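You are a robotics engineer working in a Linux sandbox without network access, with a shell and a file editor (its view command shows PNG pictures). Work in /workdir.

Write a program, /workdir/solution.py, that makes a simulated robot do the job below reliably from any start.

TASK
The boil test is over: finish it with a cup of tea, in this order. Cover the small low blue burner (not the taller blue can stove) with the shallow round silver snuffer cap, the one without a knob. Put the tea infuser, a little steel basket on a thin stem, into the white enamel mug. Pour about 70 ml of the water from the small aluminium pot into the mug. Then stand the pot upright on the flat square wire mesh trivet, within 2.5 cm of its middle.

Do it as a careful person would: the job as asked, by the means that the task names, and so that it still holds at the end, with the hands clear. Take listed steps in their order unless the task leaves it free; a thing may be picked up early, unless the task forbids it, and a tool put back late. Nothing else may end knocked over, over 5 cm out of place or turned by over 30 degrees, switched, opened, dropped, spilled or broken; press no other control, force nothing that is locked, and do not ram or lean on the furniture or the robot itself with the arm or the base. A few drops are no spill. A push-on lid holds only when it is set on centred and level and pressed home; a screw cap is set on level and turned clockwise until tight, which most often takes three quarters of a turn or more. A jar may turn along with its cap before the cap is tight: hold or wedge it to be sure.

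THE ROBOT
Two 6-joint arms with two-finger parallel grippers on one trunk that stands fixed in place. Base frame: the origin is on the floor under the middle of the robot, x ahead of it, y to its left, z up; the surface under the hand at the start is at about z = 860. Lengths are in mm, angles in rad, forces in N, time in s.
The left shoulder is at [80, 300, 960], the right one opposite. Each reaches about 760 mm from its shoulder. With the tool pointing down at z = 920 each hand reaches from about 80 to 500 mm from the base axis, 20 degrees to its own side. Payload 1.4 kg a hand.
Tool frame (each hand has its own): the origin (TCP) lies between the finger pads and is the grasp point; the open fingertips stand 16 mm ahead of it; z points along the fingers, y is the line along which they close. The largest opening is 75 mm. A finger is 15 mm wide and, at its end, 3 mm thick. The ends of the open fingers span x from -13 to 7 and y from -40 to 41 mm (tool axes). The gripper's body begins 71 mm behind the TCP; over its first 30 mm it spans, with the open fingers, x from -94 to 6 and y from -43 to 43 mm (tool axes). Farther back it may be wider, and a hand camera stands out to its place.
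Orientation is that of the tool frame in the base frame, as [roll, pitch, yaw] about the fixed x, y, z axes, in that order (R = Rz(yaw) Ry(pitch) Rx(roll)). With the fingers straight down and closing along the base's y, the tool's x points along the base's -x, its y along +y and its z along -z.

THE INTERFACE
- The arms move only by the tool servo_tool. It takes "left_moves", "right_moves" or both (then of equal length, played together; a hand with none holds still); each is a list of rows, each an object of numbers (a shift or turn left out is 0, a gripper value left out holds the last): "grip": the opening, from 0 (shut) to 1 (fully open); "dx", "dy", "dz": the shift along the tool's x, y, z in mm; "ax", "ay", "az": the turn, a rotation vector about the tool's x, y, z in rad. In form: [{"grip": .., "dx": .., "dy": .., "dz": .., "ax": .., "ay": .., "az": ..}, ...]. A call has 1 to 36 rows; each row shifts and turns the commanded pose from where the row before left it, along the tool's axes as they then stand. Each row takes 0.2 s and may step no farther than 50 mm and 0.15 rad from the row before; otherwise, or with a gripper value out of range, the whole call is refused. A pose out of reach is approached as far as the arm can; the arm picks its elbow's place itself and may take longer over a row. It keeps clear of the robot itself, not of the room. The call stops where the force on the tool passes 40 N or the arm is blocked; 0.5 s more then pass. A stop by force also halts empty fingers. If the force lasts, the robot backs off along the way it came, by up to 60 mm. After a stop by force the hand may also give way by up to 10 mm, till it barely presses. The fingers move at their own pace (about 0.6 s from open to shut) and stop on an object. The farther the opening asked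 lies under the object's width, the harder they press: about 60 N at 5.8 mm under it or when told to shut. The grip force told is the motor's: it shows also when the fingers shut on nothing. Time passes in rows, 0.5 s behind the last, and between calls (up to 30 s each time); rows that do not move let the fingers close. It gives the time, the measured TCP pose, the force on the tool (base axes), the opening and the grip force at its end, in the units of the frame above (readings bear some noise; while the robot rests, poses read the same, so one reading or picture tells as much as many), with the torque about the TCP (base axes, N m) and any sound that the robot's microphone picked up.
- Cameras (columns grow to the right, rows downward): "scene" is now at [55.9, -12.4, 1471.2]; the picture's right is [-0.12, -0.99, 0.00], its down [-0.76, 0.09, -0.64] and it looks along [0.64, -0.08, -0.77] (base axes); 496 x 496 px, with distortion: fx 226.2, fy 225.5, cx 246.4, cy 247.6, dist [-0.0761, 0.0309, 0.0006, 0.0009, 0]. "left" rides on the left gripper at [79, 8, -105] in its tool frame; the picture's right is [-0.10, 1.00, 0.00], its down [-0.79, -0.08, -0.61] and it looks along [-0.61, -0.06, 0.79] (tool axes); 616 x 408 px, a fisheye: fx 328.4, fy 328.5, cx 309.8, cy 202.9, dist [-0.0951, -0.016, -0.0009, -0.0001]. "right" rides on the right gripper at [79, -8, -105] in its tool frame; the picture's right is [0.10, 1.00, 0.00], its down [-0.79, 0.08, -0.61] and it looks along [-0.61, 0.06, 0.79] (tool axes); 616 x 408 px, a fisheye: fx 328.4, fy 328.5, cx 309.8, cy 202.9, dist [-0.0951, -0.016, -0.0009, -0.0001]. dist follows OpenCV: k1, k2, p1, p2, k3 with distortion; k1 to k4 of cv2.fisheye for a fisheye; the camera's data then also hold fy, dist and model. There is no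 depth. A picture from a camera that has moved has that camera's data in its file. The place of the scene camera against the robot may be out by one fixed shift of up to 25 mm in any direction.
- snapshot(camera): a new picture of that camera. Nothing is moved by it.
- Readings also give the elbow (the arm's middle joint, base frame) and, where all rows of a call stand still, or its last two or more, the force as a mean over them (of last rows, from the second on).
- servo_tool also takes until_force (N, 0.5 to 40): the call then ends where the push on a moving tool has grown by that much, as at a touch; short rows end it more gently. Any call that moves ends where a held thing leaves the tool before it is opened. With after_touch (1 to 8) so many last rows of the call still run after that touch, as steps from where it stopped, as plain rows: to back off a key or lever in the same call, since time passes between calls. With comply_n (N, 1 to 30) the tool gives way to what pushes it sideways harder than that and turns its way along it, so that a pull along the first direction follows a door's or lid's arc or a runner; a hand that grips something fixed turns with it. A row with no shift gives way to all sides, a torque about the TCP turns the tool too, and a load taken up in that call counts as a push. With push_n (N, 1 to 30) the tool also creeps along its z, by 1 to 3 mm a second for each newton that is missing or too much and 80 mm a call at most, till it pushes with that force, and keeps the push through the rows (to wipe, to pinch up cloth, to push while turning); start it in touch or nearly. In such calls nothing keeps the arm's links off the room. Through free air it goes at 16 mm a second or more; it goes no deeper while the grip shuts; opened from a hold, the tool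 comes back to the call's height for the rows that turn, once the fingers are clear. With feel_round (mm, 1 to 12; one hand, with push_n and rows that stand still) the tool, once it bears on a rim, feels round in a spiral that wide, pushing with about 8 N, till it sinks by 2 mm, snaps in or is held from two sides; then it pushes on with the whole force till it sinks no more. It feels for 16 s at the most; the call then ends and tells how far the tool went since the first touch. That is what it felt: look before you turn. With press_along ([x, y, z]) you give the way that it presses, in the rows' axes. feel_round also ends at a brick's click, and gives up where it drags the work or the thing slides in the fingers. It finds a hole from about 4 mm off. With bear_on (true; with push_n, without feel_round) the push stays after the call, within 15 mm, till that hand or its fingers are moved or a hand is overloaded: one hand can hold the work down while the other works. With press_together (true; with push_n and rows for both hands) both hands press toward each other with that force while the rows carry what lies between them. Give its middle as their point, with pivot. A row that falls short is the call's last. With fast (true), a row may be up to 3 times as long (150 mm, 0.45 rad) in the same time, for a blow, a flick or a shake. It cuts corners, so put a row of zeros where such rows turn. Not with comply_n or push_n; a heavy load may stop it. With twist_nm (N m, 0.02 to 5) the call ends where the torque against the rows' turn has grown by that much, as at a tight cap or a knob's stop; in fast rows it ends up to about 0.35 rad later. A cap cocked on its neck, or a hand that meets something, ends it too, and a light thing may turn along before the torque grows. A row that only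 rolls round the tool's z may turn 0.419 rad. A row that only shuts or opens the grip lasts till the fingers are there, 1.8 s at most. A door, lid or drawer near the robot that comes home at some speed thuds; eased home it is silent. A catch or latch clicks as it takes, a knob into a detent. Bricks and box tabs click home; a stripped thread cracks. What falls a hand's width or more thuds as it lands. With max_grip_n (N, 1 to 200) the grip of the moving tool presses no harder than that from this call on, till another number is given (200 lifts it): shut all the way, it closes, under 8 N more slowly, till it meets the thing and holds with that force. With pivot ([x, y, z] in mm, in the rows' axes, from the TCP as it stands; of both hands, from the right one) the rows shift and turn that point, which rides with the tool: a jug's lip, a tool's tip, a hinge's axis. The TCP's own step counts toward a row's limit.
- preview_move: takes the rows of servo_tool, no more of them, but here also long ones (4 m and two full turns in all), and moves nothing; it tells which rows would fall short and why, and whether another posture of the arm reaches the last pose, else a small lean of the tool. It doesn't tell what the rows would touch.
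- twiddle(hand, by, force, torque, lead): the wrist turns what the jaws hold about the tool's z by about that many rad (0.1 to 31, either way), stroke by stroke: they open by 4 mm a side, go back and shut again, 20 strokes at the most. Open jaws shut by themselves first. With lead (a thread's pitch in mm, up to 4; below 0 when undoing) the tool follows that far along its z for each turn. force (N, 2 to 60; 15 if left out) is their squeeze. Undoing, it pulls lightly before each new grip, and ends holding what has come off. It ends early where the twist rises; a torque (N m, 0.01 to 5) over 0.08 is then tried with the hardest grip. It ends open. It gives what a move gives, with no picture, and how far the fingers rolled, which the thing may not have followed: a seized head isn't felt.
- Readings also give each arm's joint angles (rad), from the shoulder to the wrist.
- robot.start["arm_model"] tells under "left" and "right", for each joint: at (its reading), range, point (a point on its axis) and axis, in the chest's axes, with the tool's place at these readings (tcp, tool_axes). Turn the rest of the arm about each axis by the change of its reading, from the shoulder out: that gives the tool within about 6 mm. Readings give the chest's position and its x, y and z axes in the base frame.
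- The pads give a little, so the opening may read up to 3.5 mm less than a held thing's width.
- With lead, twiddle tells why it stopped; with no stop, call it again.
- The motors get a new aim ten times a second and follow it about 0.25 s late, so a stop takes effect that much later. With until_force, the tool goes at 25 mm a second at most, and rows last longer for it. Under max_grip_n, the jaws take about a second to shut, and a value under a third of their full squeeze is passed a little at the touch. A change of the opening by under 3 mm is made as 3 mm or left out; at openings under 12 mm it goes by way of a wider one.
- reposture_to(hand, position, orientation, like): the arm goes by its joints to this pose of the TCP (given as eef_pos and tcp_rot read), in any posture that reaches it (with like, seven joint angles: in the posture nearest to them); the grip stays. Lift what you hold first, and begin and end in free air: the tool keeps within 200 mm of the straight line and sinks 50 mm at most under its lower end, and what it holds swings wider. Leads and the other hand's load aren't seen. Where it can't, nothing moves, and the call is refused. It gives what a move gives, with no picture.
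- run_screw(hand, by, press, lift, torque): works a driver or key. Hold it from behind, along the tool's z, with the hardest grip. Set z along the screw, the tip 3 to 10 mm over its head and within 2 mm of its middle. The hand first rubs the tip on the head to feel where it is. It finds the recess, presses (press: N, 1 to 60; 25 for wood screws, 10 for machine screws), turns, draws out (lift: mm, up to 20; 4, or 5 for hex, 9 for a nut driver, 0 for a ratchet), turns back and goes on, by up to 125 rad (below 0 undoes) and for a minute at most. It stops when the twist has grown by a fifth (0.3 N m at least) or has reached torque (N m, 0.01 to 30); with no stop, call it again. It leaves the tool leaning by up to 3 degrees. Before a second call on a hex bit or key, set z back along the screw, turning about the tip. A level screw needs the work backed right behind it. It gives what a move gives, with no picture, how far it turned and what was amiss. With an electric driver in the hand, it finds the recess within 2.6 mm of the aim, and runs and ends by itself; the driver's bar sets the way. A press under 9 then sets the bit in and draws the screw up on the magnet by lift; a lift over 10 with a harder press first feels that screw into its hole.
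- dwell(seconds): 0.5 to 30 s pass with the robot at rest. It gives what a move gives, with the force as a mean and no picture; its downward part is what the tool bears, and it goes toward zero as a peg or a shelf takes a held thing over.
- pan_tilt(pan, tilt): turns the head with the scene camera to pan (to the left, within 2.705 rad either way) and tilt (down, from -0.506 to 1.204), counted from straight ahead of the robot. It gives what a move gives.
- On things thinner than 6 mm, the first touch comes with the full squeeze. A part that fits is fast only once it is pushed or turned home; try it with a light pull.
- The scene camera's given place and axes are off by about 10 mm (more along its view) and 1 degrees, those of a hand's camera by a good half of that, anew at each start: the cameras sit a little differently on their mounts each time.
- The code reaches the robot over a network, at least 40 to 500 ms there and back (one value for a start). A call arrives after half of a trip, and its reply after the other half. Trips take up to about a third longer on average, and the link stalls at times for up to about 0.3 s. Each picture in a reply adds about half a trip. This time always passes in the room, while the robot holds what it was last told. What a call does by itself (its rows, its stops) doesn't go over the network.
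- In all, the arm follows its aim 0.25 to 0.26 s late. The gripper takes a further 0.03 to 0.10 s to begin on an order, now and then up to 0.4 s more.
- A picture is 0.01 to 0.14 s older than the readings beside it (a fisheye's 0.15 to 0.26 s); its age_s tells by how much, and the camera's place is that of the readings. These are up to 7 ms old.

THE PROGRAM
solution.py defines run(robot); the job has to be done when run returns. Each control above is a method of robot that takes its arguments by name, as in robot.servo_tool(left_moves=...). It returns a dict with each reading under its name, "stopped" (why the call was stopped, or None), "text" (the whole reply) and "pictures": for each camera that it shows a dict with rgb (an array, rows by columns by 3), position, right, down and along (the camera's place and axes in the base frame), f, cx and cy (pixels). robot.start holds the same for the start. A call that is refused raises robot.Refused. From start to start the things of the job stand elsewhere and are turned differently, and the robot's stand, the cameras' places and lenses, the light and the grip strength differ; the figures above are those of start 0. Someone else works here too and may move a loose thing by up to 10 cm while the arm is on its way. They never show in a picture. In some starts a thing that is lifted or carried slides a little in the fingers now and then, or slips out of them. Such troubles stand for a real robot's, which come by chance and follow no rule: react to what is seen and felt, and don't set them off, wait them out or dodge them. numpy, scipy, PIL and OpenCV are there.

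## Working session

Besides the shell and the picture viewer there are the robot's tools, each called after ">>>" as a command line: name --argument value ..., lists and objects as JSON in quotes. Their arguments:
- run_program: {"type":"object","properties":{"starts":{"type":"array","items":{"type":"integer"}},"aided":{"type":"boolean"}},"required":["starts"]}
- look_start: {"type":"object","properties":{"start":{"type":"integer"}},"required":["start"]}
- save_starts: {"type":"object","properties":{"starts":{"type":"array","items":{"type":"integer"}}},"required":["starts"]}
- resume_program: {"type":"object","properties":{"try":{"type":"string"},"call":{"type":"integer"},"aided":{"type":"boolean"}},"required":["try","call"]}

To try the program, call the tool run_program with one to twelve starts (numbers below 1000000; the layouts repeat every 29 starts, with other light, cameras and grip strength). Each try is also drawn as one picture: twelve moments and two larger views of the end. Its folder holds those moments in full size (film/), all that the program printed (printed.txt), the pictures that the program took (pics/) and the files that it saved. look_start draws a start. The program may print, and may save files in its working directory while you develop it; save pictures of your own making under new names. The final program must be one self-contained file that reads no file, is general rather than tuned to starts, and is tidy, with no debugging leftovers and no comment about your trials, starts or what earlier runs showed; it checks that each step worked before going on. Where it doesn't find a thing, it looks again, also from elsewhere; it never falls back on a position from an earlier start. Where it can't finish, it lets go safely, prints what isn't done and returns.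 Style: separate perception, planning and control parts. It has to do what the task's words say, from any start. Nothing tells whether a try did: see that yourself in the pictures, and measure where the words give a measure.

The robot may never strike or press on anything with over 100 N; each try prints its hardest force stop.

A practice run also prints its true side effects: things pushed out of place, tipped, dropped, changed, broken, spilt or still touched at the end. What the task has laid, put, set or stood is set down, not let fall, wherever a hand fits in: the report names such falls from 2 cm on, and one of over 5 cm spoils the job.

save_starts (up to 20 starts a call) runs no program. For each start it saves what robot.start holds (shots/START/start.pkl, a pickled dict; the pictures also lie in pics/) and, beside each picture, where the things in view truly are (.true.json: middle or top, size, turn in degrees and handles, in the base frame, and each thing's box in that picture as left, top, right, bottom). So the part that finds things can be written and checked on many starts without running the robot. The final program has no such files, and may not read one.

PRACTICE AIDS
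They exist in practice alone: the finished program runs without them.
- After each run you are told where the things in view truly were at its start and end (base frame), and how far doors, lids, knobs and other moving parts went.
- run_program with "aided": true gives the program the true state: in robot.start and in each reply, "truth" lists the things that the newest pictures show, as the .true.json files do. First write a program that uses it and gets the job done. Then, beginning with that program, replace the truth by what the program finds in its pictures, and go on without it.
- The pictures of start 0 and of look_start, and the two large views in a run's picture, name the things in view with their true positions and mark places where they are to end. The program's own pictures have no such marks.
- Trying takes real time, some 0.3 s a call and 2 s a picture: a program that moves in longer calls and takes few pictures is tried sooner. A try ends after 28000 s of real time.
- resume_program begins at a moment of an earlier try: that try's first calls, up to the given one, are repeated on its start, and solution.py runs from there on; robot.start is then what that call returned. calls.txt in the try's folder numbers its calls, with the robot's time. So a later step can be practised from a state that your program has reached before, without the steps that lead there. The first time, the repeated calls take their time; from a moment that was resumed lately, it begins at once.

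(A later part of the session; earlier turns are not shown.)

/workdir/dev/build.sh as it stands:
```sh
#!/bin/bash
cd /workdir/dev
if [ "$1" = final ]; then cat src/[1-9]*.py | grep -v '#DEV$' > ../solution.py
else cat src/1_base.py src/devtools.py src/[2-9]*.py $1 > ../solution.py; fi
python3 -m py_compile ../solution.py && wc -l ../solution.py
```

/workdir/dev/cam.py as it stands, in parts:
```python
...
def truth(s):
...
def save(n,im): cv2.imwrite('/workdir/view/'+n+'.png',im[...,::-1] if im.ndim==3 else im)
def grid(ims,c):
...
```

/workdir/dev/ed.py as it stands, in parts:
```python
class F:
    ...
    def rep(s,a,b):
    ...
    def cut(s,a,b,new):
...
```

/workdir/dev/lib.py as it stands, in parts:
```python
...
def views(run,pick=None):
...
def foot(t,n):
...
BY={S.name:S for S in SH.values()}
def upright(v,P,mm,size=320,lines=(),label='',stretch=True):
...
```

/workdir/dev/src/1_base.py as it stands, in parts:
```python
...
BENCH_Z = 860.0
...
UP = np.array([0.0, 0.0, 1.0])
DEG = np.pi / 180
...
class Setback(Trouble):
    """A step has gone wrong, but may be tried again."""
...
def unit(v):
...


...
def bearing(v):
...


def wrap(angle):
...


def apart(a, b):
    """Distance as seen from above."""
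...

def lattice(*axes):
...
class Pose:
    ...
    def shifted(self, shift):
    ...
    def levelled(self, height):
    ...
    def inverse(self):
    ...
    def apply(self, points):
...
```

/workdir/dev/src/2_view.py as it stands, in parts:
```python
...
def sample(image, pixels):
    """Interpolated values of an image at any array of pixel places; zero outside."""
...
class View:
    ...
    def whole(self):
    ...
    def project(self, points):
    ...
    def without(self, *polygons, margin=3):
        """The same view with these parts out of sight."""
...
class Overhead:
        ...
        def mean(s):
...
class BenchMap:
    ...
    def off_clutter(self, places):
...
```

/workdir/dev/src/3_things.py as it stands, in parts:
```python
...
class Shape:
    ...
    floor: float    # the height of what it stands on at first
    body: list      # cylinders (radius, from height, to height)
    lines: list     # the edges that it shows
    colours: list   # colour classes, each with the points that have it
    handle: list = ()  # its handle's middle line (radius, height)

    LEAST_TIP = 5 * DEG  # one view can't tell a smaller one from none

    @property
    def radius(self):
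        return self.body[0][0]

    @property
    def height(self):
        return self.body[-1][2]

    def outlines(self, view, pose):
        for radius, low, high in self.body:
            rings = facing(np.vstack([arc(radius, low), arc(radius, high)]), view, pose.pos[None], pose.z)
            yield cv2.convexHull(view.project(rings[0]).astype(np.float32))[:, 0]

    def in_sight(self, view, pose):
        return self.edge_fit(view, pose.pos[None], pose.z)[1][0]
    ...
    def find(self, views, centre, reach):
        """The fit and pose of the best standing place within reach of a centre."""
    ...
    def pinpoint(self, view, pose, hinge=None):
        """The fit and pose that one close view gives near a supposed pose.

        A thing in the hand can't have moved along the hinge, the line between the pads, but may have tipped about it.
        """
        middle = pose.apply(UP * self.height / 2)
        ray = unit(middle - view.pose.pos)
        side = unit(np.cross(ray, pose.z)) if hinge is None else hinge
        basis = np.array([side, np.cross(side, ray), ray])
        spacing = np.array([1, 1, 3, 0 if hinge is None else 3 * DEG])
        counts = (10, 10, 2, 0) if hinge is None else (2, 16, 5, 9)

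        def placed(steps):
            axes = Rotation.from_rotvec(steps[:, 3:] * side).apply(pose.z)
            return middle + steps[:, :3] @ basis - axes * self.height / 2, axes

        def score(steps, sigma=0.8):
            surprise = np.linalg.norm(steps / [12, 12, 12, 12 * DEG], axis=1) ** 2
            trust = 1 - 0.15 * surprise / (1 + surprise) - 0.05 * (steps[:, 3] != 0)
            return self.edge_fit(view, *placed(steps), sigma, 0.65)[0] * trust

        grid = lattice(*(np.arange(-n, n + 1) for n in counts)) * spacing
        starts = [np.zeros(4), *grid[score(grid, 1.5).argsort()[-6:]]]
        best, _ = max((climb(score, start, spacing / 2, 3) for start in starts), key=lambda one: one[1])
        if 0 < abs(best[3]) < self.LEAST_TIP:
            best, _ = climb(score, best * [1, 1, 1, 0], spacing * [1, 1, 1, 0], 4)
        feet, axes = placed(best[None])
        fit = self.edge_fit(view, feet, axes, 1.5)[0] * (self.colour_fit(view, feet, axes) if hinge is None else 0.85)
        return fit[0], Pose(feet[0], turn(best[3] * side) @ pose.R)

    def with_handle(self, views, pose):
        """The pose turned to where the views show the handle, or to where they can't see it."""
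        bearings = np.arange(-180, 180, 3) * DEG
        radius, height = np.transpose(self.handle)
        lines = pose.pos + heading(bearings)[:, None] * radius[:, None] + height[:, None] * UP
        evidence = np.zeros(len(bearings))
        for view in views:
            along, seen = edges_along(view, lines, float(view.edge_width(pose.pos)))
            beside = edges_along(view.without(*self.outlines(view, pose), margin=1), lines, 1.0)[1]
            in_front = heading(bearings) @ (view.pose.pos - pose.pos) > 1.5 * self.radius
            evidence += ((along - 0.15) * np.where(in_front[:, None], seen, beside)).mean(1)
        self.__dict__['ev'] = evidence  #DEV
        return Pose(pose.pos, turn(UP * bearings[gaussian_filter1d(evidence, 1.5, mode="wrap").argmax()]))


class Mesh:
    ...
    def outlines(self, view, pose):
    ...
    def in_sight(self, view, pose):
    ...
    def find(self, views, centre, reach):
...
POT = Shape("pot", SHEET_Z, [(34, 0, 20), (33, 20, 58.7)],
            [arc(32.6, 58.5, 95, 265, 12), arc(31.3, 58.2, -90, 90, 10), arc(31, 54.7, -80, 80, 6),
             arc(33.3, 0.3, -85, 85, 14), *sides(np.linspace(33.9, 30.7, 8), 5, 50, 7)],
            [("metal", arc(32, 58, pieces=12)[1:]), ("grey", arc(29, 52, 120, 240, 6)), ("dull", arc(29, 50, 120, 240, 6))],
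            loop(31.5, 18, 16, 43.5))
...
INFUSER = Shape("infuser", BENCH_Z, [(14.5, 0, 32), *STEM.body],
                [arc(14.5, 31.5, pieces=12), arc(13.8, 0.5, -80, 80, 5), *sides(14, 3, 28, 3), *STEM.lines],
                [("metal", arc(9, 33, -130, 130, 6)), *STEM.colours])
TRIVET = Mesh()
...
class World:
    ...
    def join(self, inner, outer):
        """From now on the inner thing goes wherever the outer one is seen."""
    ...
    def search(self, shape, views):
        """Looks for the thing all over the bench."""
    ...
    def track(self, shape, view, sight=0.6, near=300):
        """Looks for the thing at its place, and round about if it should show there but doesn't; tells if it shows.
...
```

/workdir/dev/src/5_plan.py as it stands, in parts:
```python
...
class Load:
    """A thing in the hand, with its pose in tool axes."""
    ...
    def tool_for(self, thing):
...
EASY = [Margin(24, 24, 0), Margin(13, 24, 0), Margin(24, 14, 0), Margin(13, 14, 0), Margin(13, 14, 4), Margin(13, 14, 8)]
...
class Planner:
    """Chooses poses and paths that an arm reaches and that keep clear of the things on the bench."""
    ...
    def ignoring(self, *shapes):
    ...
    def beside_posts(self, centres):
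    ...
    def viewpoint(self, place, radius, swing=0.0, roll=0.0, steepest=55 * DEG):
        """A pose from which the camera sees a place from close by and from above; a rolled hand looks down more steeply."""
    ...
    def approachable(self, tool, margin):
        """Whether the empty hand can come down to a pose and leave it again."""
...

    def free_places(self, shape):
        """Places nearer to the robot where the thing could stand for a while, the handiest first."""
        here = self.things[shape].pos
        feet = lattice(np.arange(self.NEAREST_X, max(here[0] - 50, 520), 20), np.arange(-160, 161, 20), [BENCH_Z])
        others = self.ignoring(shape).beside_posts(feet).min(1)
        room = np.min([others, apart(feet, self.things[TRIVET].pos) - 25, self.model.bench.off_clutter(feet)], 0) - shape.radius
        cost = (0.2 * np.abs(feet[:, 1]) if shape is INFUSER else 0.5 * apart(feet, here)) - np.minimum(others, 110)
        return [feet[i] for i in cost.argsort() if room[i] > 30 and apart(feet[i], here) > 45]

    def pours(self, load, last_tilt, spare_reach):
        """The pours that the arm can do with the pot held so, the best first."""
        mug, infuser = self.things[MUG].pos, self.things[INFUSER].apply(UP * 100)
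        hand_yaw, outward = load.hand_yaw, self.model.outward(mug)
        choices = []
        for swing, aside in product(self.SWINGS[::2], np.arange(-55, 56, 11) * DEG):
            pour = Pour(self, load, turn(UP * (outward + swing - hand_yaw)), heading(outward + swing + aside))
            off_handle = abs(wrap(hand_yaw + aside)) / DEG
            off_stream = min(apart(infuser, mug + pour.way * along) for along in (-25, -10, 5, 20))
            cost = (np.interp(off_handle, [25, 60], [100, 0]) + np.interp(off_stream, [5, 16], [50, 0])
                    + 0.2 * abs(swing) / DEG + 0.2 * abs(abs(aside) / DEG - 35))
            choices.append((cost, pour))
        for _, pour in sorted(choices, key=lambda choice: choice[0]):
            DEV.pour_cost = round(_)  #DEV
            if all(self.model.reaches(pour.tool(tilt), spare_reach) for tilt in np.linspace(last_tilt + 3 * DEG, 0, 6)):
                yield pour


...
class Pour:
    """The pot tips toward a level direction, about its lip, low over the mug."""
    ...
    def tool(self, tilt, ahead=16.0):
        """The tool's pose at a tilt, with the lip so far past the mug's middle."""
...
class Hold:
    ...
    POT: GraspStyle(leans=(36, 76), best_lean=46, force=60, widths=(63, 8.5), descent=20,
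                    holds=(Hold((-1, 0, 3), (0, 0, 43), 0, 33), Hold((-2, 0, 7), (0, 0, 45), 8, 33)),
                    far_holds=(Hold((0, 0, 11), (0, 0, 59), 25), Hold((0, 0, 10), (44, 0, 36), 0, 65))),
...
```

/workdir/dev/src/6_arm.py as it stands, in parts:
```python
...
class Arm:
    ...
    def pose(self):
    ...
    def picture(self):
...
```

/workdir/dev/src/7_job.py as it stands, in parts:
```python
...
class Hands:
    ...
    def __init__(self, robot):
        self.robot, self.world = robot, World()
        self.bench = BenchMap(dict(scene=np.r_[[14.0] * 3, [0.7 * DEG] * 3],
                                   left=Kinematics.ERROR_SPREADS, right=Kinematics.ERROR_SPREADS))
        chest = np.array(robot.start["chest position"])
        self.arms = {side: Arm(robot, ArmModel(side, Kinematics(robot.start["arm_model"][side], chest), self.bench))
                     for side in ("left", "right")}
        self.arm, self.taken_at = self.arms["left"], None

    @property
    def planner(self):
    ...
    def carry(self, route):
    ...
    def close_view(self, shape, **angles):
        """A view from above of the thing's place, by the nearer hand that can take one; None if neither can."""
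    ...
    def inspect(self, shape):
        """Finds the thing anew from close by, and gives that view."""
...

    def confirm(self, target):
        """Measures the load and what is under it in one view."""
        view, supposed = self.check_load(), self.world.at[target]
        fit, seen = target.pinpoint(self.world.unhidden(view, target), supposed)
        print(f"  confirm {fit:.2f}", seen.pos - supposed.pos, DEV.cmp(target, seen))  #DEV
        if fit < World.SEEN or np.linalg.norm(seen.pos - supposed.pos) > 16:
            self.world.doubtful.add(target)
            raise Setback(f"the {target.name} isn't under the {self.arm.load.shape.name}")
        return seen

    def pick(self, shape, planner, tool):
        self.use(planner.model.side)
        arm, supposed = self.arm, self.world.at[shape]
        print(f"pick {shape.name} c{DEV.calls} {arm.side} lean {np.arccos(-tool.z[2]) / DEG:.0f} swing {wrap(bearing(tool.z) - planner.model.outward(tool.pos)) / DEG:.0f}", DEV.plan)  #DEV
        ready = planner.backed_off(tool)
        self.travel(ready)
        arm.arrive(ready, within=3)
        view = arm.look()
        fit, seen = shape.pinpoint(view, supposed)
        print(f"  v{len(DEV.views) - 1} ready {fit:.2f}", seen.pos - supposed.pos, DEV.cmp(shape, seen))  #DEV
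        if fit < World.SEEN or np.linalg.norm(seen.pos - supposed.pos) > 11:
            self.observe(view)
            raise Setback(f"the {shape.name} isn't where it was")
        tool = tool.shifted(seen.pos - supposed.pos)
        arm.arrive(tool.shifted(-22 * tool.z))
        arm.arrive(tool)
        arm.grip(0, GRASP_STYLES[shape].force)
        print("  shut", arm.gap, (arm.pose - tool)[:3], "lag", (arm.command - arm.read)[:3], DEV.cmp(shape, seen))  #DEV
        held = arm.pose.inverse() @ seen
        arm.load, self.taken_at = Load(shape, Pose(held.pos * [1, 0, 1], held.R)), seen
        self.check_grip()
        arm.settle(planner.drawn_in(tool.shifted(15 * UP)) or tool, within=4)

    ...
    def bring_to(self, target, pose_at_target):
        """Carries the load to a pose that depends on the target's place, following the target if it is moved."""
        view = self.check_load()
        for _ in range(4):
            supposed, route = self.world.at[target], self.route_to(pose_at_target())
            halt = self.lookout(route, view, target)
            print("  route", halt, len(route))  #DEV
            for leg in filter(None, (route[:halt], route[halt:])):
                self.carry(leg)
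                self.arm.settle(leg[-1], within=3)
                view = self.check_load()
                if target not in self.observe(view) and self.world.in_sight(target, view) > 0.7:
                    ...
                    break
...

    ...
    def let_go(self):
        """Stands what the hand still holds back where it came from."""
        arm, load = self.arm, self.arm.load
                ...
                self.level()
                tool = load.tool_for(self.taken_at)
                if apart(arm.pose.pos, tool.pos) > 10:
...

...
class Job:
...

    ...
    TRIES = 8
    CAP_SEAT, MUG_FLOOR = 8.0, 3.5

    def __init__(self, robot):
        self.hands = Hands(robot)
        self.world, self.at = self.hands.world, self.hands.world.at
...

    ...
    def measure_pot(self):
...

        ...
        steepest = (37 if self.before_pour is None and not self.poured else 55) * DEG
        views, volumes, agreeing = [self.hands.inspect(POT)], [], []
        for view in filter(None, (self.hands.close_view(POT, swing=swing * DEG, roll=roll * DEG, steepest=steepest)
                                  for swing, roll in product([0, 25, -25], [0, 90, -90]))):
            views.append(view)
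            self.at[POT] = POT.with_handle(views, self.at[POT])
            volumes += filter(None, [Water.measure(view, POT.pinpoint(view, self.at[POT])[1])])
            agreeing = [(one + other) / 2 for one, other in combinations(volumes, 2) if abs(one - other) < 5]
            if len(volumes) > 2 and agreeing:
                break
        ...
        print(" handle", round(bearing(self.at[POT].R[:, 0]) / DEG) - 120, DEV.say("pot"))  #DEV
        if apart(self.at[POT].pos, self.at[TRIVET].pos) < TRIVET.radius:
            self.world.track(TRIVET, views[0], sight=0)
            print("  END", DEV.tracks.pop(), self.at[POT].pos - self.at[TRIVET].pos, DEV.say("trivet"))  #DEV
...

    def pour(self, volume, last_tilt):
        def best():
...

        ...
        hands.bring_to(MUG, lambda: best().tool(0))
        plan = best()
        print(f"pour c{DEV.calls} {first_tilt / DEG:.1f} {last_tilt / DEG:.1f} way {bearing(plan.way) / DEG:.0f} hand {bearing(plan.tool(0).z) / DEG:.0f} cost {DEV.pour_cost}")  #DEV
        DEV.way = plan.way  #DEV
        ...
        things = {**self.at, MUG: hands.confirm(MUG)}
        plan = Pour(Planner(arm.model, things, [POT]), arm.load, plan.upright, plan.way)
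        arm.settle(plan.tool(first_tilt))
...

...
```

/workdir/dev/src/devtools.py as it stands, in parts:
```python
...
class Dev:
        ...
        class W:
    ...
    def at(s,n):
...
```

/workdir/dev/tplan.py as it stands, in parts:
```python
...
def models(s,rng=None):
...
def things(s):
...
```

View /workdir/view/a.png

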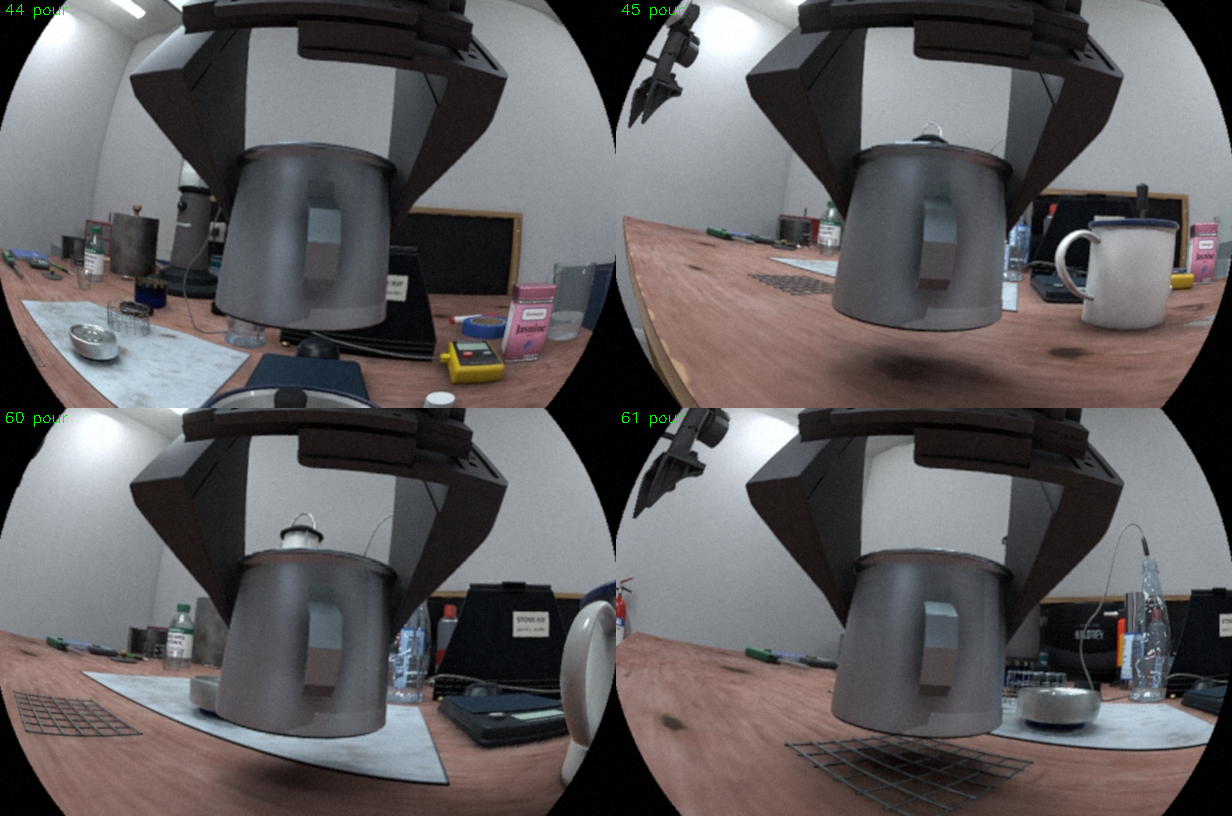

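```bash
cd /workdir/dev && cat > t25.py <<'E'
from lib import *
import re
ims=[]
for f in sorted(glob.glob('../runs/03[4578]*/log.txt')):
    L=open(f).read();run=f.split('/')[2]
    m=re.search(r' v(\d+) \w+ \w+ .*\n  water (\d+)',L)
    if not m: continue
    b,n=int(m[1]),int(m[2]);V=views(run,lambda i,d:b-n<=i<=b)
    t=V[0].truth['pot'];ft=foot(t,'pot');_,p=POT.find(V[:1],ft,14)
    q=POT.with_handle(V,p);ev=gaussian_filter1d(POT.ev,1.5,mode='wrap')
    away=bearing(p.pos-V[0].pose.pos);k=int(round(away/DEG/3))+60
    print(run,'true rel',round(wrap((t['yaw']+120)*DEG-away)/DEG),'est',round(wrap(bearing(q.R[:,0])-away)/DEG),'max',ev.max().round(2),' '.join(f'{x*10:.0f}' for x in np.roll(ev,-k)[::4]))
    if run=='038_start2': ims=[upright(v,p.apply(UP*30),60,400) for v in V]
save('a',grid(ims,4))
E
python3 t25.py
```

```text
034_start1 true rel -167 est -179 max 1.61 0 0 0 -0 -3 -11 -8 -8 -7 -11 -14 -9 -0 -2 0 16 -3 -0 -3 -12 -9 -11 -13 -3 -6 -9 -1 -0 0 0
034_start10 true rel 171 est -176 max 0.8 0 0 0 -0 -0 -4 -8 0 2 -7 -12 -11 -3 3 -4 7 0 -2 1 -10 -19 -13 -10 -7 -6 -3 -0 0 0 0
034_start12 true rel -172 est -180 max 1.35 0 0 0 -0 -0 -5 -6 -6 -3 -1 -9 -11 -3 -4 -3 14 -3 4 -5 -8 -13 -8 -8 -8 -9 -3 0 0 0 0
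034_start20 true rel -83 est -88 max 2.52 0 0 0 -0 -0 -3 -8 -7 -5 -9 -9 -9 -5 -8 -7 -1 -5 -1 0 -14 -17 -5 20 25 -0 -12 -1 -0 0 0
035_start1 true rel -166 est -178 max 1.66 0 0 0 0 -1 -10 -9 -9 -7 -10 -14 -12 -1 -2 -0 15 1 2 -1 -13 -11 -12 -10 -4 -3 -11 -2 -0 0 0
035_start10 true rel 170 est 180 max 0.92 0 0 0 -0 -1 -8 -8 0 0 -6 -12 -11 -2 1 -6 9 -0 -2 -0 -13 -18 -11 -8 -6 -6 -4 -0 -0 0 0
035_start16 true rel 155 est 168 max 0.86 0 0 0 -0 -1 -5 -1 -1 -2 -3 -7 -12 2 -3 9 -6 -1 0 -6 -11 -11 -8 -7 -5 -8 -6 -0 -0 0 0
035_start28 true rel -100 est -100 max 1.94 0 0 0 -0 -1 -12 -9 -5 2 -0 -4 -10 -3 -4 -2 -3 -2 5 -3 -13 -3 15 19 2 -12 -12 -1 -0 0 0
037_start11 true rel -109 est -106 max 2.2 0 0 0 -0 -1 -8 -2 3 8 -2 -15 -12 1 2 -6 -2 -2 6 -4 -8 10 20 11 -14 -15 -11 -1 0 0 0
037_start22 true rel 77 est 85 max 1.91 0 0 0 -0 -1 -6 9 19 1 -7 -12 -6 -5 0 -3 0 1 -1 -1 -5 -13 -3 -7 -10 -9 -3 -0 -0 0 0
037_start24 true rel -109 est -107 max 2.14 0 0 0 -0 -1 -9 -12 -17 -9 -8 -6 -8 -2 -4 -6 -4 -3 1 -7 -10 15 21 7 -9 -12 -6 -0 0 0 0
037_start9 true rel -79 est -80 max 1.62 0 0 0 -0 -2 -11 -12 -6 -5 -2 -10 -13 -2 -0 -2 1 3 2 -4 -10 -12 -15 -8 14 9 -8 -1 -0 0 0
038_start0 true rel -54 est -59 max 0.87 0 0 0 0 -0 -3 -2 -9 -13 -2 -9 -12 -4 -8 -7 1 -0 -0 -1 1 -11 -17 -12 -12 -6 9 0 -0 0 0
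038_start1 true rel -167 est -179 max 1.62 0 0 0 -0 -3 -10 -8 -8 -7 -11 -13 -9 -1 -1 0 16 -3 0 -2 -14 -11 -10 -13 -2 -6 -9 -1 -0 0 0
038_start2 true rel 11 est -179 max 0.2 0 0 0 -0 -0 -1 -3 -4 -5 -10 -12 -12 -6 -1 -4 2 -4 0 -2 -8 -13 -5 -5 -10 -7 -3 -0 0 0 0
038_start3 true rel -109 est -108 max 2.18 0 0 0 -0 -1 -9 -5 4 1 -1 -6 -11 -4 -3 -2 -0 -2 7 -7 -8 14 22 8 -7 -14 -10 -1 -0 0 0
```

View /workdir/view/a.png

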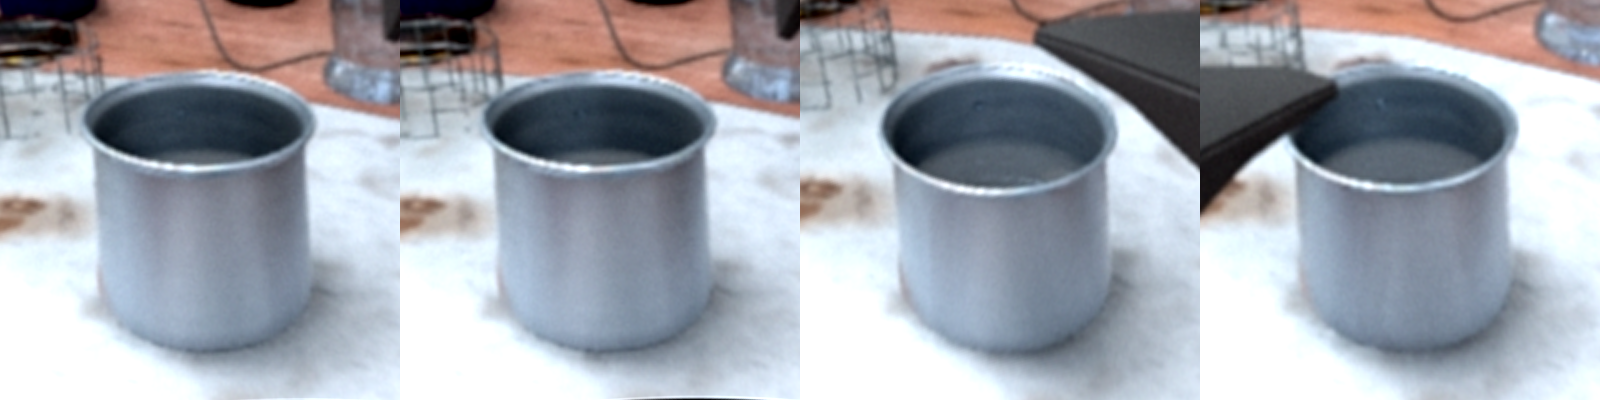

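```bash
cd /workdir/dev && cat ed.py t8.py t7.py tplan2.py | cut -c1-260; cat > t26.py <<'E'
from t8 import *
import t8
E
```

```text
class F:
    def __init__(s,n):
        import glob; s.p=glob.glob(f'/workdir/dev/src/{n}*')[0]; s.s=open(s.p).read()
    def rep(s,a,b):
        assert s.s.count(a)==1,(s.s.count(a),a); s.s=s.s.replace(a,b); open(s.p,'w').write(s.s); return s
    def cut(s,a,b,new):
        i=s.s.index(a);j=s.s.index(b,i+1) if b else len(s.s); s.s=s.s[:i]+new+s.s[j:]; open(s.p,'w').write(s.s); return s
from t7 import *
def state(run,call):
    S=pickle.load(open(glob.glob(f'/workdir/runs/{run}')[0]+'/states.pkl','rb'));d=S[call];M,W=restore(run,call);m=M[d['side']=='right']
    l=d['arms'][d['side']][2];P=lambda p:Pose(np.array(p[0]),np.array(p[1]));load=l and Load(BY[l[0]],P(l[1]))
    return m,W,load
if __name__=='__main__':
  for run in('031_start9','031_start8','031_start20','028_start4','028_start47'):
    S=pickle.load(open(glob.glob(f'/workdir/runs/{run}')[0]+'/states.pkl','rb'))
    for l in pickle.load(open(f'../runs/{run}/lag.pkl','rb')):
        if l[4] and len(l[1])>10:
            m,W,load=state(run,l[5]-1);F=[]
            for q in l[1]: rd=m.kin.forward(q);F.append(((rd+m.error(q,rd.pos))@load.pose).pos)
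            F=np.array(F)
            if np.linalg.norm(F[-1]-F[0])>40: print(run[9:],l[5],load.shape.name[:3],F[0,:2].round(),F[-1,:2].round(),(F[::3,2]-860).round().astype(int),round(F[-1,2]-860))
from tplan import *
def restore(run,call=None):
    S=pickle.load(open(glob.glob(f'/workdir/runs/{run}')[0]+'/states.pkl','rb'));d=S[call or max(S)]
    s=int(run.split('start')[1]);M=models(s%29)
    M[0].bench.belief={k:(np.array(b),None) for k,b in d['belief'].items()}
    return M,{BY[k]:Pose(np.array(p[0]),np.array(p[1])) for k,p in d['at'].items()}
if __name__=='__main__':
  M,W=restore('028_start20',112);k=M[0].kin
  print({S.name:p.pos for S,p in W.items()})
  P=Planner(M[0],W,[CAP,BURNER])
  for pad,h in [([-2,0,11],14),([0,0,13],18)]:
   for lean in (48,50,52,54,56,58):
    o=[]
    for f in (W[CAP].pos,W[BURNER].pos+8*UP):
        ax=tool_axes(M[0].outward(f),lean*DEG);t=Pose(f+UP*h-ax@pad,ax)
        o+=[round(k.inverse(t)[1],1),round(k.inverse(M[0].as_read(t))[1],1),round(k.inverse(M[0].as_read(t.shifted(28*UP)))[1],1),round(P.room(t),1),round(t.apply(P.LENS)[2]-861.5),'|']
    print(pad,h,lean,*o,(k.inverse(M[0].as_read(t))[0]/DEG).round())
from t8 import *
def scale(W):
    g=lattice(np.arange(-85,86,12),np.arange(-60,61,12),[0])@turn(UP*16*DEG).T
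    return W[TRIVET].pos+[241,-237,0]+g
def plan(M,W,S,goals,mov,im,first=None):
    o=[]
    for left in(2,1,0):
        try: taken,(p,t),foot=plan_taking([Planner(m,W) for m in M],S,goals,[*mov,S] if left else [])
        except Trouble: return o+['NONE']
        load=Load(taken,t.inverse()@W[taken]);o.append((f'shift {taken.name[:3]} {foot[:2].astype(int)} ' if foot is not None else '')+desc((p,t)))
        st=p.drawn_in(t.shifted(15*UP)) or t
        def draw(r):
            if r is None: o.append('NOROUTE');return
            for q in r:
                f=q.apply(load.pose.pos);h=np.clip((f[2]-888)/60,0,1);cv2.circle(im,px(f),2,(int(255*h),int(160*(1-h)),0),-1)
        if foot is None and first: e=first(p,load);draw(p.route(st,e,load));st=e
        g=goals if foot is None else goals_at(foot)
        e=next(filter(None,(p.first_with_route(st,g(p,load,mg),load) for mg in EASY+TIGHT+[LEAST])),None)
        draw(e and p.route(st,e,load))
        if foot is None: return o
        W[taken]=Pose(foot,W[taken].R)
px=lambda f:(int((330-f[1])*.42),int((860-f[0])*.42))
if __name__=='__main__':
  ims=[]
  for s in map(int,sys.argv[2:]):
    M=models(s);W=things(s);out=[];t0=time.time();M[0].bench.clutter=scale(W)
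    if s==1: M[0].bench.belief=restore('034_start1',185)[0][0].bench.belief;W[POT]=W[POT].shifted([3,-2,0])
    im=np.full((235,310,3),255,np.uint8);cv2.putText(im,str(s),(4,14),0,.5,(0,0,0))
    for S,p in W.items(): cv2.circle(im,px(p.pos),int(S.radius*.42),(0,0,255),1)
    for c in M[0].bench.clutter: cv2.circle(im,px(c),1,(0,0,0),-1)
    out+=plan(M,W,CAP,goals_at(W[BURNER].pos+8*UP),[INFUSER],im);W[CAP]=W[BURNER].shifted(8*UP);t1=time.time()
    out+=plan(M,W,INFUSER,goals_at(W[MUG].pos+[-14,0,4]),[],im);W[INFUSER]=W[MUG].shifted([-14,0,4]);t2=time.time()
    J=Job.__new__(Job);J.at=W
    out+=plan(M,W,POT,J.can_serve(80*DEG),[],im,lambda p,l:next(x for sp in(18,8) for x in p.pours(l,80*DEG,sp)).tool(0));out=[o for o in out[-2:] if "shift pot" in o]+[out[-1],str(DEV.pour_cost)]
    print(s,' | '.join(out).replace(', ',','),np.diff([t0,t1,t2,time.time()]).round().astype(int));ims.append(im)
  save(sys.argv[1],grid(ims,5))
```

```bash
cd /workdir/dev && cp -r src old/src_038 && cat > t26.py <<'E'
from t8 import *
for s in (0,2,3,5,9,20,12):
    M=models(s);W=things(s);place=W[POT].apply(UP*29);o=[]
    for sw,ro in product((0,35,-35),(0,90,-90)):
        r=[]
        for m in M[::-1]:
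            t=Planner(m,W).viewpoint(place,45,swing=sw*DEG,roll=ro*DEG,steepest=37*DEG)
            if t:
                c=t.apply(m.mount.pos)-place;r.append(f'{np.linalg.norm(c):.0f}/{np.arcsin(unit(c)[2])/DEG:.0f}/{bearing(-c)/DEG:.0f}')
            else:r.append('-')
        o.append(f'({sw},{ro}) '+' '.join(r))
    print(s,place[:2].round(),' | '.join(o))
E
python3 t26.py
cat > t27.py <<'E'
from lib import *
import inspect,textwrap
v=views('038_start2',lambda i,d:i==32)[0];P=v.tool@v.held
for dz in (0,-10,-18.5):
    t=time.time();fit,q=POT.pinpoint(v.whole(),P.shifted(UP*dz),hinge=v.tool.R[:,1]);print(dz,fit,(q-P)/[1,1,1,DEG,DEG,DEG],time.time()-t)
E
python3 t27.py
```

```text
0 [ 653. -146.] (0,0) 210/36/15 330/30/-37 | (0,90) 210/36/15 230/36/-37 | (0,-90) 230/36/15 230/36/-37 | (35,0) 190/30/50 - | (35,90) 250/30/50 - | (35,-90) 230/36/50 210/36/-2 | (-35,0) 230/30/-20 - | (-35,90) 210/36/-20 230/36/-72 | (-35,-90) 250/30/-20 -
2 [659. -12.] (0,0) 250/33/26 230/30/-27 | (0,90) 210/36/26 230/36/-27 | (0,-90) 230/36/26 210/36/-27 | (35,0) 330/30/61 - | (35,90) - - | (35,-90) 230/36/61 210/36/8 | (-35,0) - - | (-35,90) 210/36/-9 230/36/-62 | (-35,-90) - -
3 [716. -98.] (0,0) 250/30/17 370/30/-31 | (0,90) 210/36/17 250/36/-31 | (0,-90) 230/36/17 250/36/-31 | (35,0) - - | (35,90) - - | (35,-90) 230/36/52 210/36/4 | (-35,0) - - | (-35,90) 210/36/-18 230/36/-66 | (-35,-90) - -
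5 [671. -96.] (0,0) 250/36/18 310/30/-33 | (0,90) 210/36/18 230/36/-33 | (0,-90) 230/36/18 210/36/-33 | (35,0) 270/30/53 - | (35,90) 330/30/53 - | (35,-90) 230/36/53 210/36/2 | (-35,0) 310/30/-17 - | (-35,90) 210/36/-17 230/36/-68 | (-35,-90) 310/30/-17 -
9 [763. -80.] (0,0) 330/30/17 430/30/-28 | (0,90) 230/36/17 290/36/-28 | (0,-90) 230/36/17 290/36/-28 | (35,0) - - | (35,90) - - | (35,-90) 230/36/52 210/36/7 | (-35,0) - - | (-35,90) 210/36/-18 230/36/-63 | (-35,-90) - -
20 [697. -42.] (0,0) 250/30/22 310/30/-28 | (0,90) 210/36/22 230/36/-28 | (0,-90) 230/36/22 210/36/-28 | (35,0) - - | (35,90) - - | (35,-90) 230/36/57 210/36/7 | (-35,0) - - | (-35,90) 210/36/-13 230/36/-63 | (-35,-90) - -
12 [683. -67.] (0,0) 250/33/20 310/30/-31 | (0,90) 210/36/20 230/36/-31 | (0,-90) 230/36/20 270/36/-31 | (35,0) 350/30/55 - | (35,90) - - | (35,-90) 230/36/55 270/36/4 | (-35,0) - - | (-35,90) 210/36/-15 290/36/-66 | (-35,-90) - -
0 0.43903804896488247 [ 12.92   2.52 -20.74  -4.6    9.86   0.03] 0.6706728935241699
-10 0.48621826143797564 [  1.03  -0.58 -19.88  -4.44   9.52   0.03] 0.5046322345733643
-18.5 0.43095169581330656 [ -1.09  -1.99 -18.08   0.     0.     0.  ] 0.5289285182952881
```

```bash
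cd /workdir/dev && python3 - <<'E'
from ed import F
F(3).rep("(2, 16, 5, 9)","(2, 24, 5, 9)")
p=F(5)
p.rep('''    @property
    def hand_yaw(self):''','''    @property
    def held_at(self):
        """The height on the thing at which the TCP lies."""
        return self.pose.inverse().pos[2]

    @property
    def hand_yaw(self):''')
p.cut("    def free_places(self, shape):","    def pours(",'''    def free(self, shape, feet):
        """Those of the places on the bench where the thing would stand clear of everything."""
        gaps = [self.ignoring(shape).beside_posts(feet).min(1), apart(feet, self.things[TRIVET].pos) - 25,
                self.model.bench.off_clutter(feet)]
        return feet[(np.min(gaps, 0) > shape.radius + 30) & (feet[:, 0] >= self.NEAREST_X)]

    def free_places(self, shape):
        """Places nearer to the robot where the thing could stand for a while, the handiest first."""
        here = self.things[shape].pos
        xs, ys = np.arange(self.NEAREST_X, max(here[0] - 50, 520), 20), np.arange(-160, 161, 20)
        feet = self.free(shape, lattice(xs, ys, [BENCH_Z]))
        room = np.minimum(self.ignoring(shape).beside_posts(feet).min(1), 110)
        cost = (0.2 * np.abs(feet[:, 1]) if shape is INFUSER else 0.5 * apart(feet, here)) - room
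        return [foot for foot in feet[cost.argsort()] if apart(foot, here) > 45]

    def refuge(self, load, known):
        """The nearest pose in which the load can be stood on the bench, given one where it is known to fit."""
        here, span = self.things[load.shape].levelled(BENCH_Z), np.arange(-135, 136, 15)
        feet = self.free(load.shape, here.pos + lattice(span, span, [0]))
        nearer = (Pose(foot, here.R) for foot in feet[apart(feet, here.pos).argsort()]
                  if apart(foot, here.pos) < apart(known.pos, here.pos) - 20)
        return next((pose for pose in nearer if self.approachable(load.tool_for(pose), EASY[0])), known)

''')
p.rep("holds=(Hold((-1, 0, 3), (0, 0, 43), 0, 33), Hold((-2, 0, 7), (0, 0, 45), 8, 33)),",
"""holds=(Hold((-1, 0, 1), (0, 0, 35), 0, 33), Hold((-1, 0, 3), (0, 0, 43), 8, 33),
                           Hold((-2, 0, 7), (0, 0, 45), 16, 33)),""")
j=F(7)
j.rep('''        self.arm, self.taken_at = self.arms["left"], None
''','''        self.arm = self.arms["left"]
        self.first_hold = None  # how the load sat in the fingers when they shut
        self.rest = None        # where it is stood if something goes wrong
''')
j.rep('''        arm.load, self.taken_at = Load(shape, Pose(held.pos * [1, 0, 1], held.R)), seen
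''','''        arm.load = self.first_hold = Load(shape, Pose(held.pos * [1, 0, 1], held.R))
        self.rest = seen
''')
j.rep('''    def confirm(self, target):''','''    def check_hold(self):
        """A load that has slid down in the fingers is carried no farther than to the nearest place where it can stand."""
        load = self.arm.load
        if load.held_at > self.first_hold.held_at + 8:
            self.rest = self.planner.refuge(load, self.rest)
            raise Setback(f"the {load.shape.name} has slid in the fingers")

    def confirm(self, target):''')
j.rep('''                self.carry(leg)
''','''                self.check_hold()
                self.carry(leg)
''')
j.rep('''"""Stands what the hand still holds back where it came from."""''','''"""Stands what the hand still holds on the bench."""''')
j.rep("load.tool_for(self.taken_at)","load.tool_for(self.rest)")
j.rep('''        plan = best()
''','''        hands.check_hold()
        plan = best()
''')
j.rep('''        plan = Pour(Planner(arm.model, things, [POT])''','''        hands.check_hold()
        plan = Pour(Planner(arm.model, things, [POT])''')
j.cut('''        views, volumes, agreeing = [self.hands.inspect(POT)], [], []''','''            volumes += filter''','''        views, volumes, agreeing = [self.hands.inspect(POT)], [], []
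        on_trivet = apart(self.at[POT].pos, self.at[TRIVET].pos) < TRIVET.radius
        for view in filter(None, (self.hands.close_view(POT, swing=swing * DEG, roll=roll * DEG, steepest=steepest)
                                  for swing, roll in self.POT_VIEWS)):
            views.append(view)
            if not on_trivet:
                self.at[POT] = POT.with_handle(views, self.at[POT])
''')
j.rep('''        if apart(self.at[POT].pos, self.at[TRIVET].pos) < TRIVET.radius:
''','''        if on_trivet:
''')
j.rep('''    CAP_SEAT, MUG_FLOOR = 8.0, 3.5
''','''    CAP_SEAT, MUG_FLOOR = 8.0, 3.5
    # The hand's swing and roll, in degrees, for looking into the pot.
    POT_VIEWS = [(0, 0), (35, -90), (-35, 90), (0, 90), (0, -90), (20, 0), (-20, 0), (18, -90), (-18, 90)]
''')
F(3).rep("(along - 0.15)","(along - 0.22)")
E
cat > t28.py <<'E'
from lib import *
R=[];S=[]
for f in sorted(glob.glob('../runs/03[578]*/log.txt')):
    run=f.split('/')[2];o=[]
    for v in views(run,lambda i,d:d.get('load')):
        sh=BY[v.load];P=v.tool@v.held
        fit,q=sh.pinpoint(v.whole(),P,hinge=v.tool.R[:,1])
        d=Load(sh,v.tool.inverse()@q).held_at-Load(sh,v.held).held_at
        if abs(d)>3: o.append(f'{v.load[:3]} v{v.i} {d:.0f} {fit:.2f}')
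        if v.load=='pot':
            t=v.truth['trivet'];T=Pose(foot(t,'trivet'),np.eye(3));w=v.without(*POT.outlines(v,P))
            s=TRIVET.in_sight(w,T)
            if s>0.65: R.append((unit(v.pose.pos-T.pos)[2],np.linalg.norm(v.pose.pos-T.pos),s,TRIVET.find([w],T.pos,14)[0]))
    print(run,o)
print(np.array(sorted(R)))
E
python3 t28.py
```

```text
035_start1 []
035_start10 []
035_start16 []
035_start28 ['inf v26 -3 0.61']
037_start11 []
037_start22 []
037_start24 []
037_start9 []
038_start0 []
038_start1 []
038_start2 ['inf v21 -5 0.65', 'inf v22 6 0.63', 'pot v32 18 0.48']
038_start3 []
[[  0.17 261.1    1.     0.33]
 [  0.18 316.02   0.88   0.12]
 [  0.23 151.95   1.     0.56]
 [  0.27 198.7    0.86   0.62]
 [  0.3  138.02   0.98   0.71]
 [  0.33 147.13   0.92   0.72]
 [  0.35 137.56   0.9    0.6 ]
 [  0.35 388.23   1.     0.1 ]
 [  0.35 419.76   0.9    0.19]
 [  0.36 283.92   0.92   0.59]
 [  0.38 184.53   0.94   0.31]
 [  0.38 163.98   0.66   0.5 ]
 [  0.38 243.01   1.     0.64]
 [  0.39 178.57   0.96   0.28]
 [  0.39 175.77   0.98   0.3 ]
 [  0.39 306.11   0.94   0.56]
 [  0.4  247.1    1.     0.66]
 [  0.4  132.49   0.65   0.68]
 [  0.41 247.87   1.     0.71]
 [  0.41 271.95   1.     0.64]
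 [  0.43 142.84   0.7    0.64]
 [  0.43 296.29   0.95   0.66]
 [  0.45 414.87   1.     0.48]
 [  0.46 338.24   1.     0.12]
 [  0.47 388.85   0.92   0.58]
 [  0.47 368.31   0.67   0.49]
 [  0.49 413.     0.96   0.56]
 [  0.51 400.28   1.     0.57]
 [  0.53 404.3    0.98   0.59]
 [  0.57 315.89   0.98   0.67]
 [  0.58 408.56   1.     0.59]
 [  0.61 348.6    0.86   0.62]
 [  0.61 398.04   1.     0.62]
 [  0.63 355.36   1.     0.69]
 [  0.67 349.99   1.     0.74]
 [  0.75 260.16   0.94   0.74]
 [  0.81 254.23   0.71   0.73]]
```

```bash
cd /workdir/dev && grep -c "def refuge" src/5_plan.py && grep -h "tri 0\.[0-3]" ../runs/03[578]*/log.txt | sed 's/.*\(v[0-9]* \).*\(tri [^|]*\).*/\1\2/' | head -30; python3 - <<'E'
from ed import F
F(3).rep('''        return sample(view.clear, view.project(pose.apply(lattice(self.WIRES, self.WIRES, [1])))).mean()
''','''        """How much of it shows; nothing does where its wires run together in the picture."""
        eye = pose.inverse().apply(view.pose.pos)
        pixels_apart = view.focal[0] * np.diff(self.WIRES)[0] * eye[2] / (eye @ eye)
        return (pixels_apart > 4.2) * sample(view.clear, view.project(pose.apply(lattice(self.WIRES, self.WIRES, [1])))).mean()
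''')
F(7).rep('''        if on_trivet:
            self.world.track(TRIVET, views[0], sight=0)
            print("  END",''','''        if on_trivet and not self.world.track(TRIVET, views[0], sight=0):
            raise Setback("the trivet isn't under the pot")
        if on_trivet: print("  END",''')
F('devtools').rep("taken=P(H.taken_at)","taken=P(H.rest)").rep("H.taken_at=P(d['taken'])","H.rest=P(d['taken'])").rep("        return J\n","        H.first_hold=H.arm.load\n        return J\n")
E
./build.sh; (python3 tplan2.py a $(seq 0 14) > /tmp/p1.txt 2>&1 & python3 tplan2.py b $(seq 15 28) > /tmp/p2.txt 2>&1; wait); cat /tmp/p1.txt /tmp/p2.txt | cut -c1-200
```

```text
1
v39 tri 0.31 sight 1.0 wide 0.33 [ 1 -2]
v45 tri 0.12 sight 0.9 wide 0.30 [6 7]
1984 ../solution.py
0 r l46 s-15 (24,24,4) | 11 [4 0 0]
1 shift pot [700 -80] r l62 s6 (6,14,30) | r l58 s0 (24,24,20) | 9 [ 7  0 20]
2 r l54 s0 (24,24,8) | 14 [1 2 1]
3 r l62 s20 (24,24,47) | 7 [0 0 1]
4 shift pot [ 660 -100] r l64 s0 (24,24,43) | r l56 s40 (24,24,22) | 16 [0 0 3]
5 r l48 s0 (24,24,2) | 10 [0 0 0]
6 r l46 s15 (24,24,13) | 10 [2 0 0]
7 r l62 s25 (24,24,38) | 7 [0 0 1]
8 shift pot [ 700 -120] r l68 s0 (24,14,47) | r l56 s-15 (24,24,14) | 10 [0 1 3]
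9 shift pot [ 700 -120] r l70 s0 (13,9,49) | r l60 s-30 (24,24,35) | 7 [ 1  0 10]
10 r l46 s0 (24,24,0) | 11 [2 2 0]
11 shift pot [680  20] l l68 s0 (13,24,47) | l l64 s-35 (13,14,43) | 33 [1 0 6]
12 r l54 s0 (24,24,8) | 10 [2 0 0]
13 r l46 s0 (24,24,0) | 12 [3 0 0]
14 r l50 s0 (24,24,4) | 14 [2 0 0]
15 r l52 s-5 (24,24,7) | 8 [0 0 0]
16 r l60 s0 (24,24,30) | 8 [2 0 1]
17 shift pot [680 -40] r l60 s-6 (13,24,25) | r l56 s0 (24,24,10) | 8 [0 0 5]
18 r l54 s0 (24,24,8) | 10 [4 0 0]
19 r l60 s0 (24,24,22) | 16 [1 0 1]
20 r l64 s-30 (13,14,53) | 10 [2 0 3]
21 r l62 s-25 (24,24,46) | 10 [0 0 1]
22 l l64 s-5 (13,24,41) | 20 [1 0 2]
23 r l46 s-5 (24,24,17) | 10 [2 0 1]
24 l l62 s-15 (24,24,36) | 31 [1 0 1]
25 r l58 s0 (24,24,20) | 10 [1 2 1]
26 r l46 s0 (24,24,0) | 12 [6 0 0]
27 r l52 s10 (24,24,33) | 8 [0 0 1]
28 r l64 s25 (13,24,53) | 10 [0 0 1]
```

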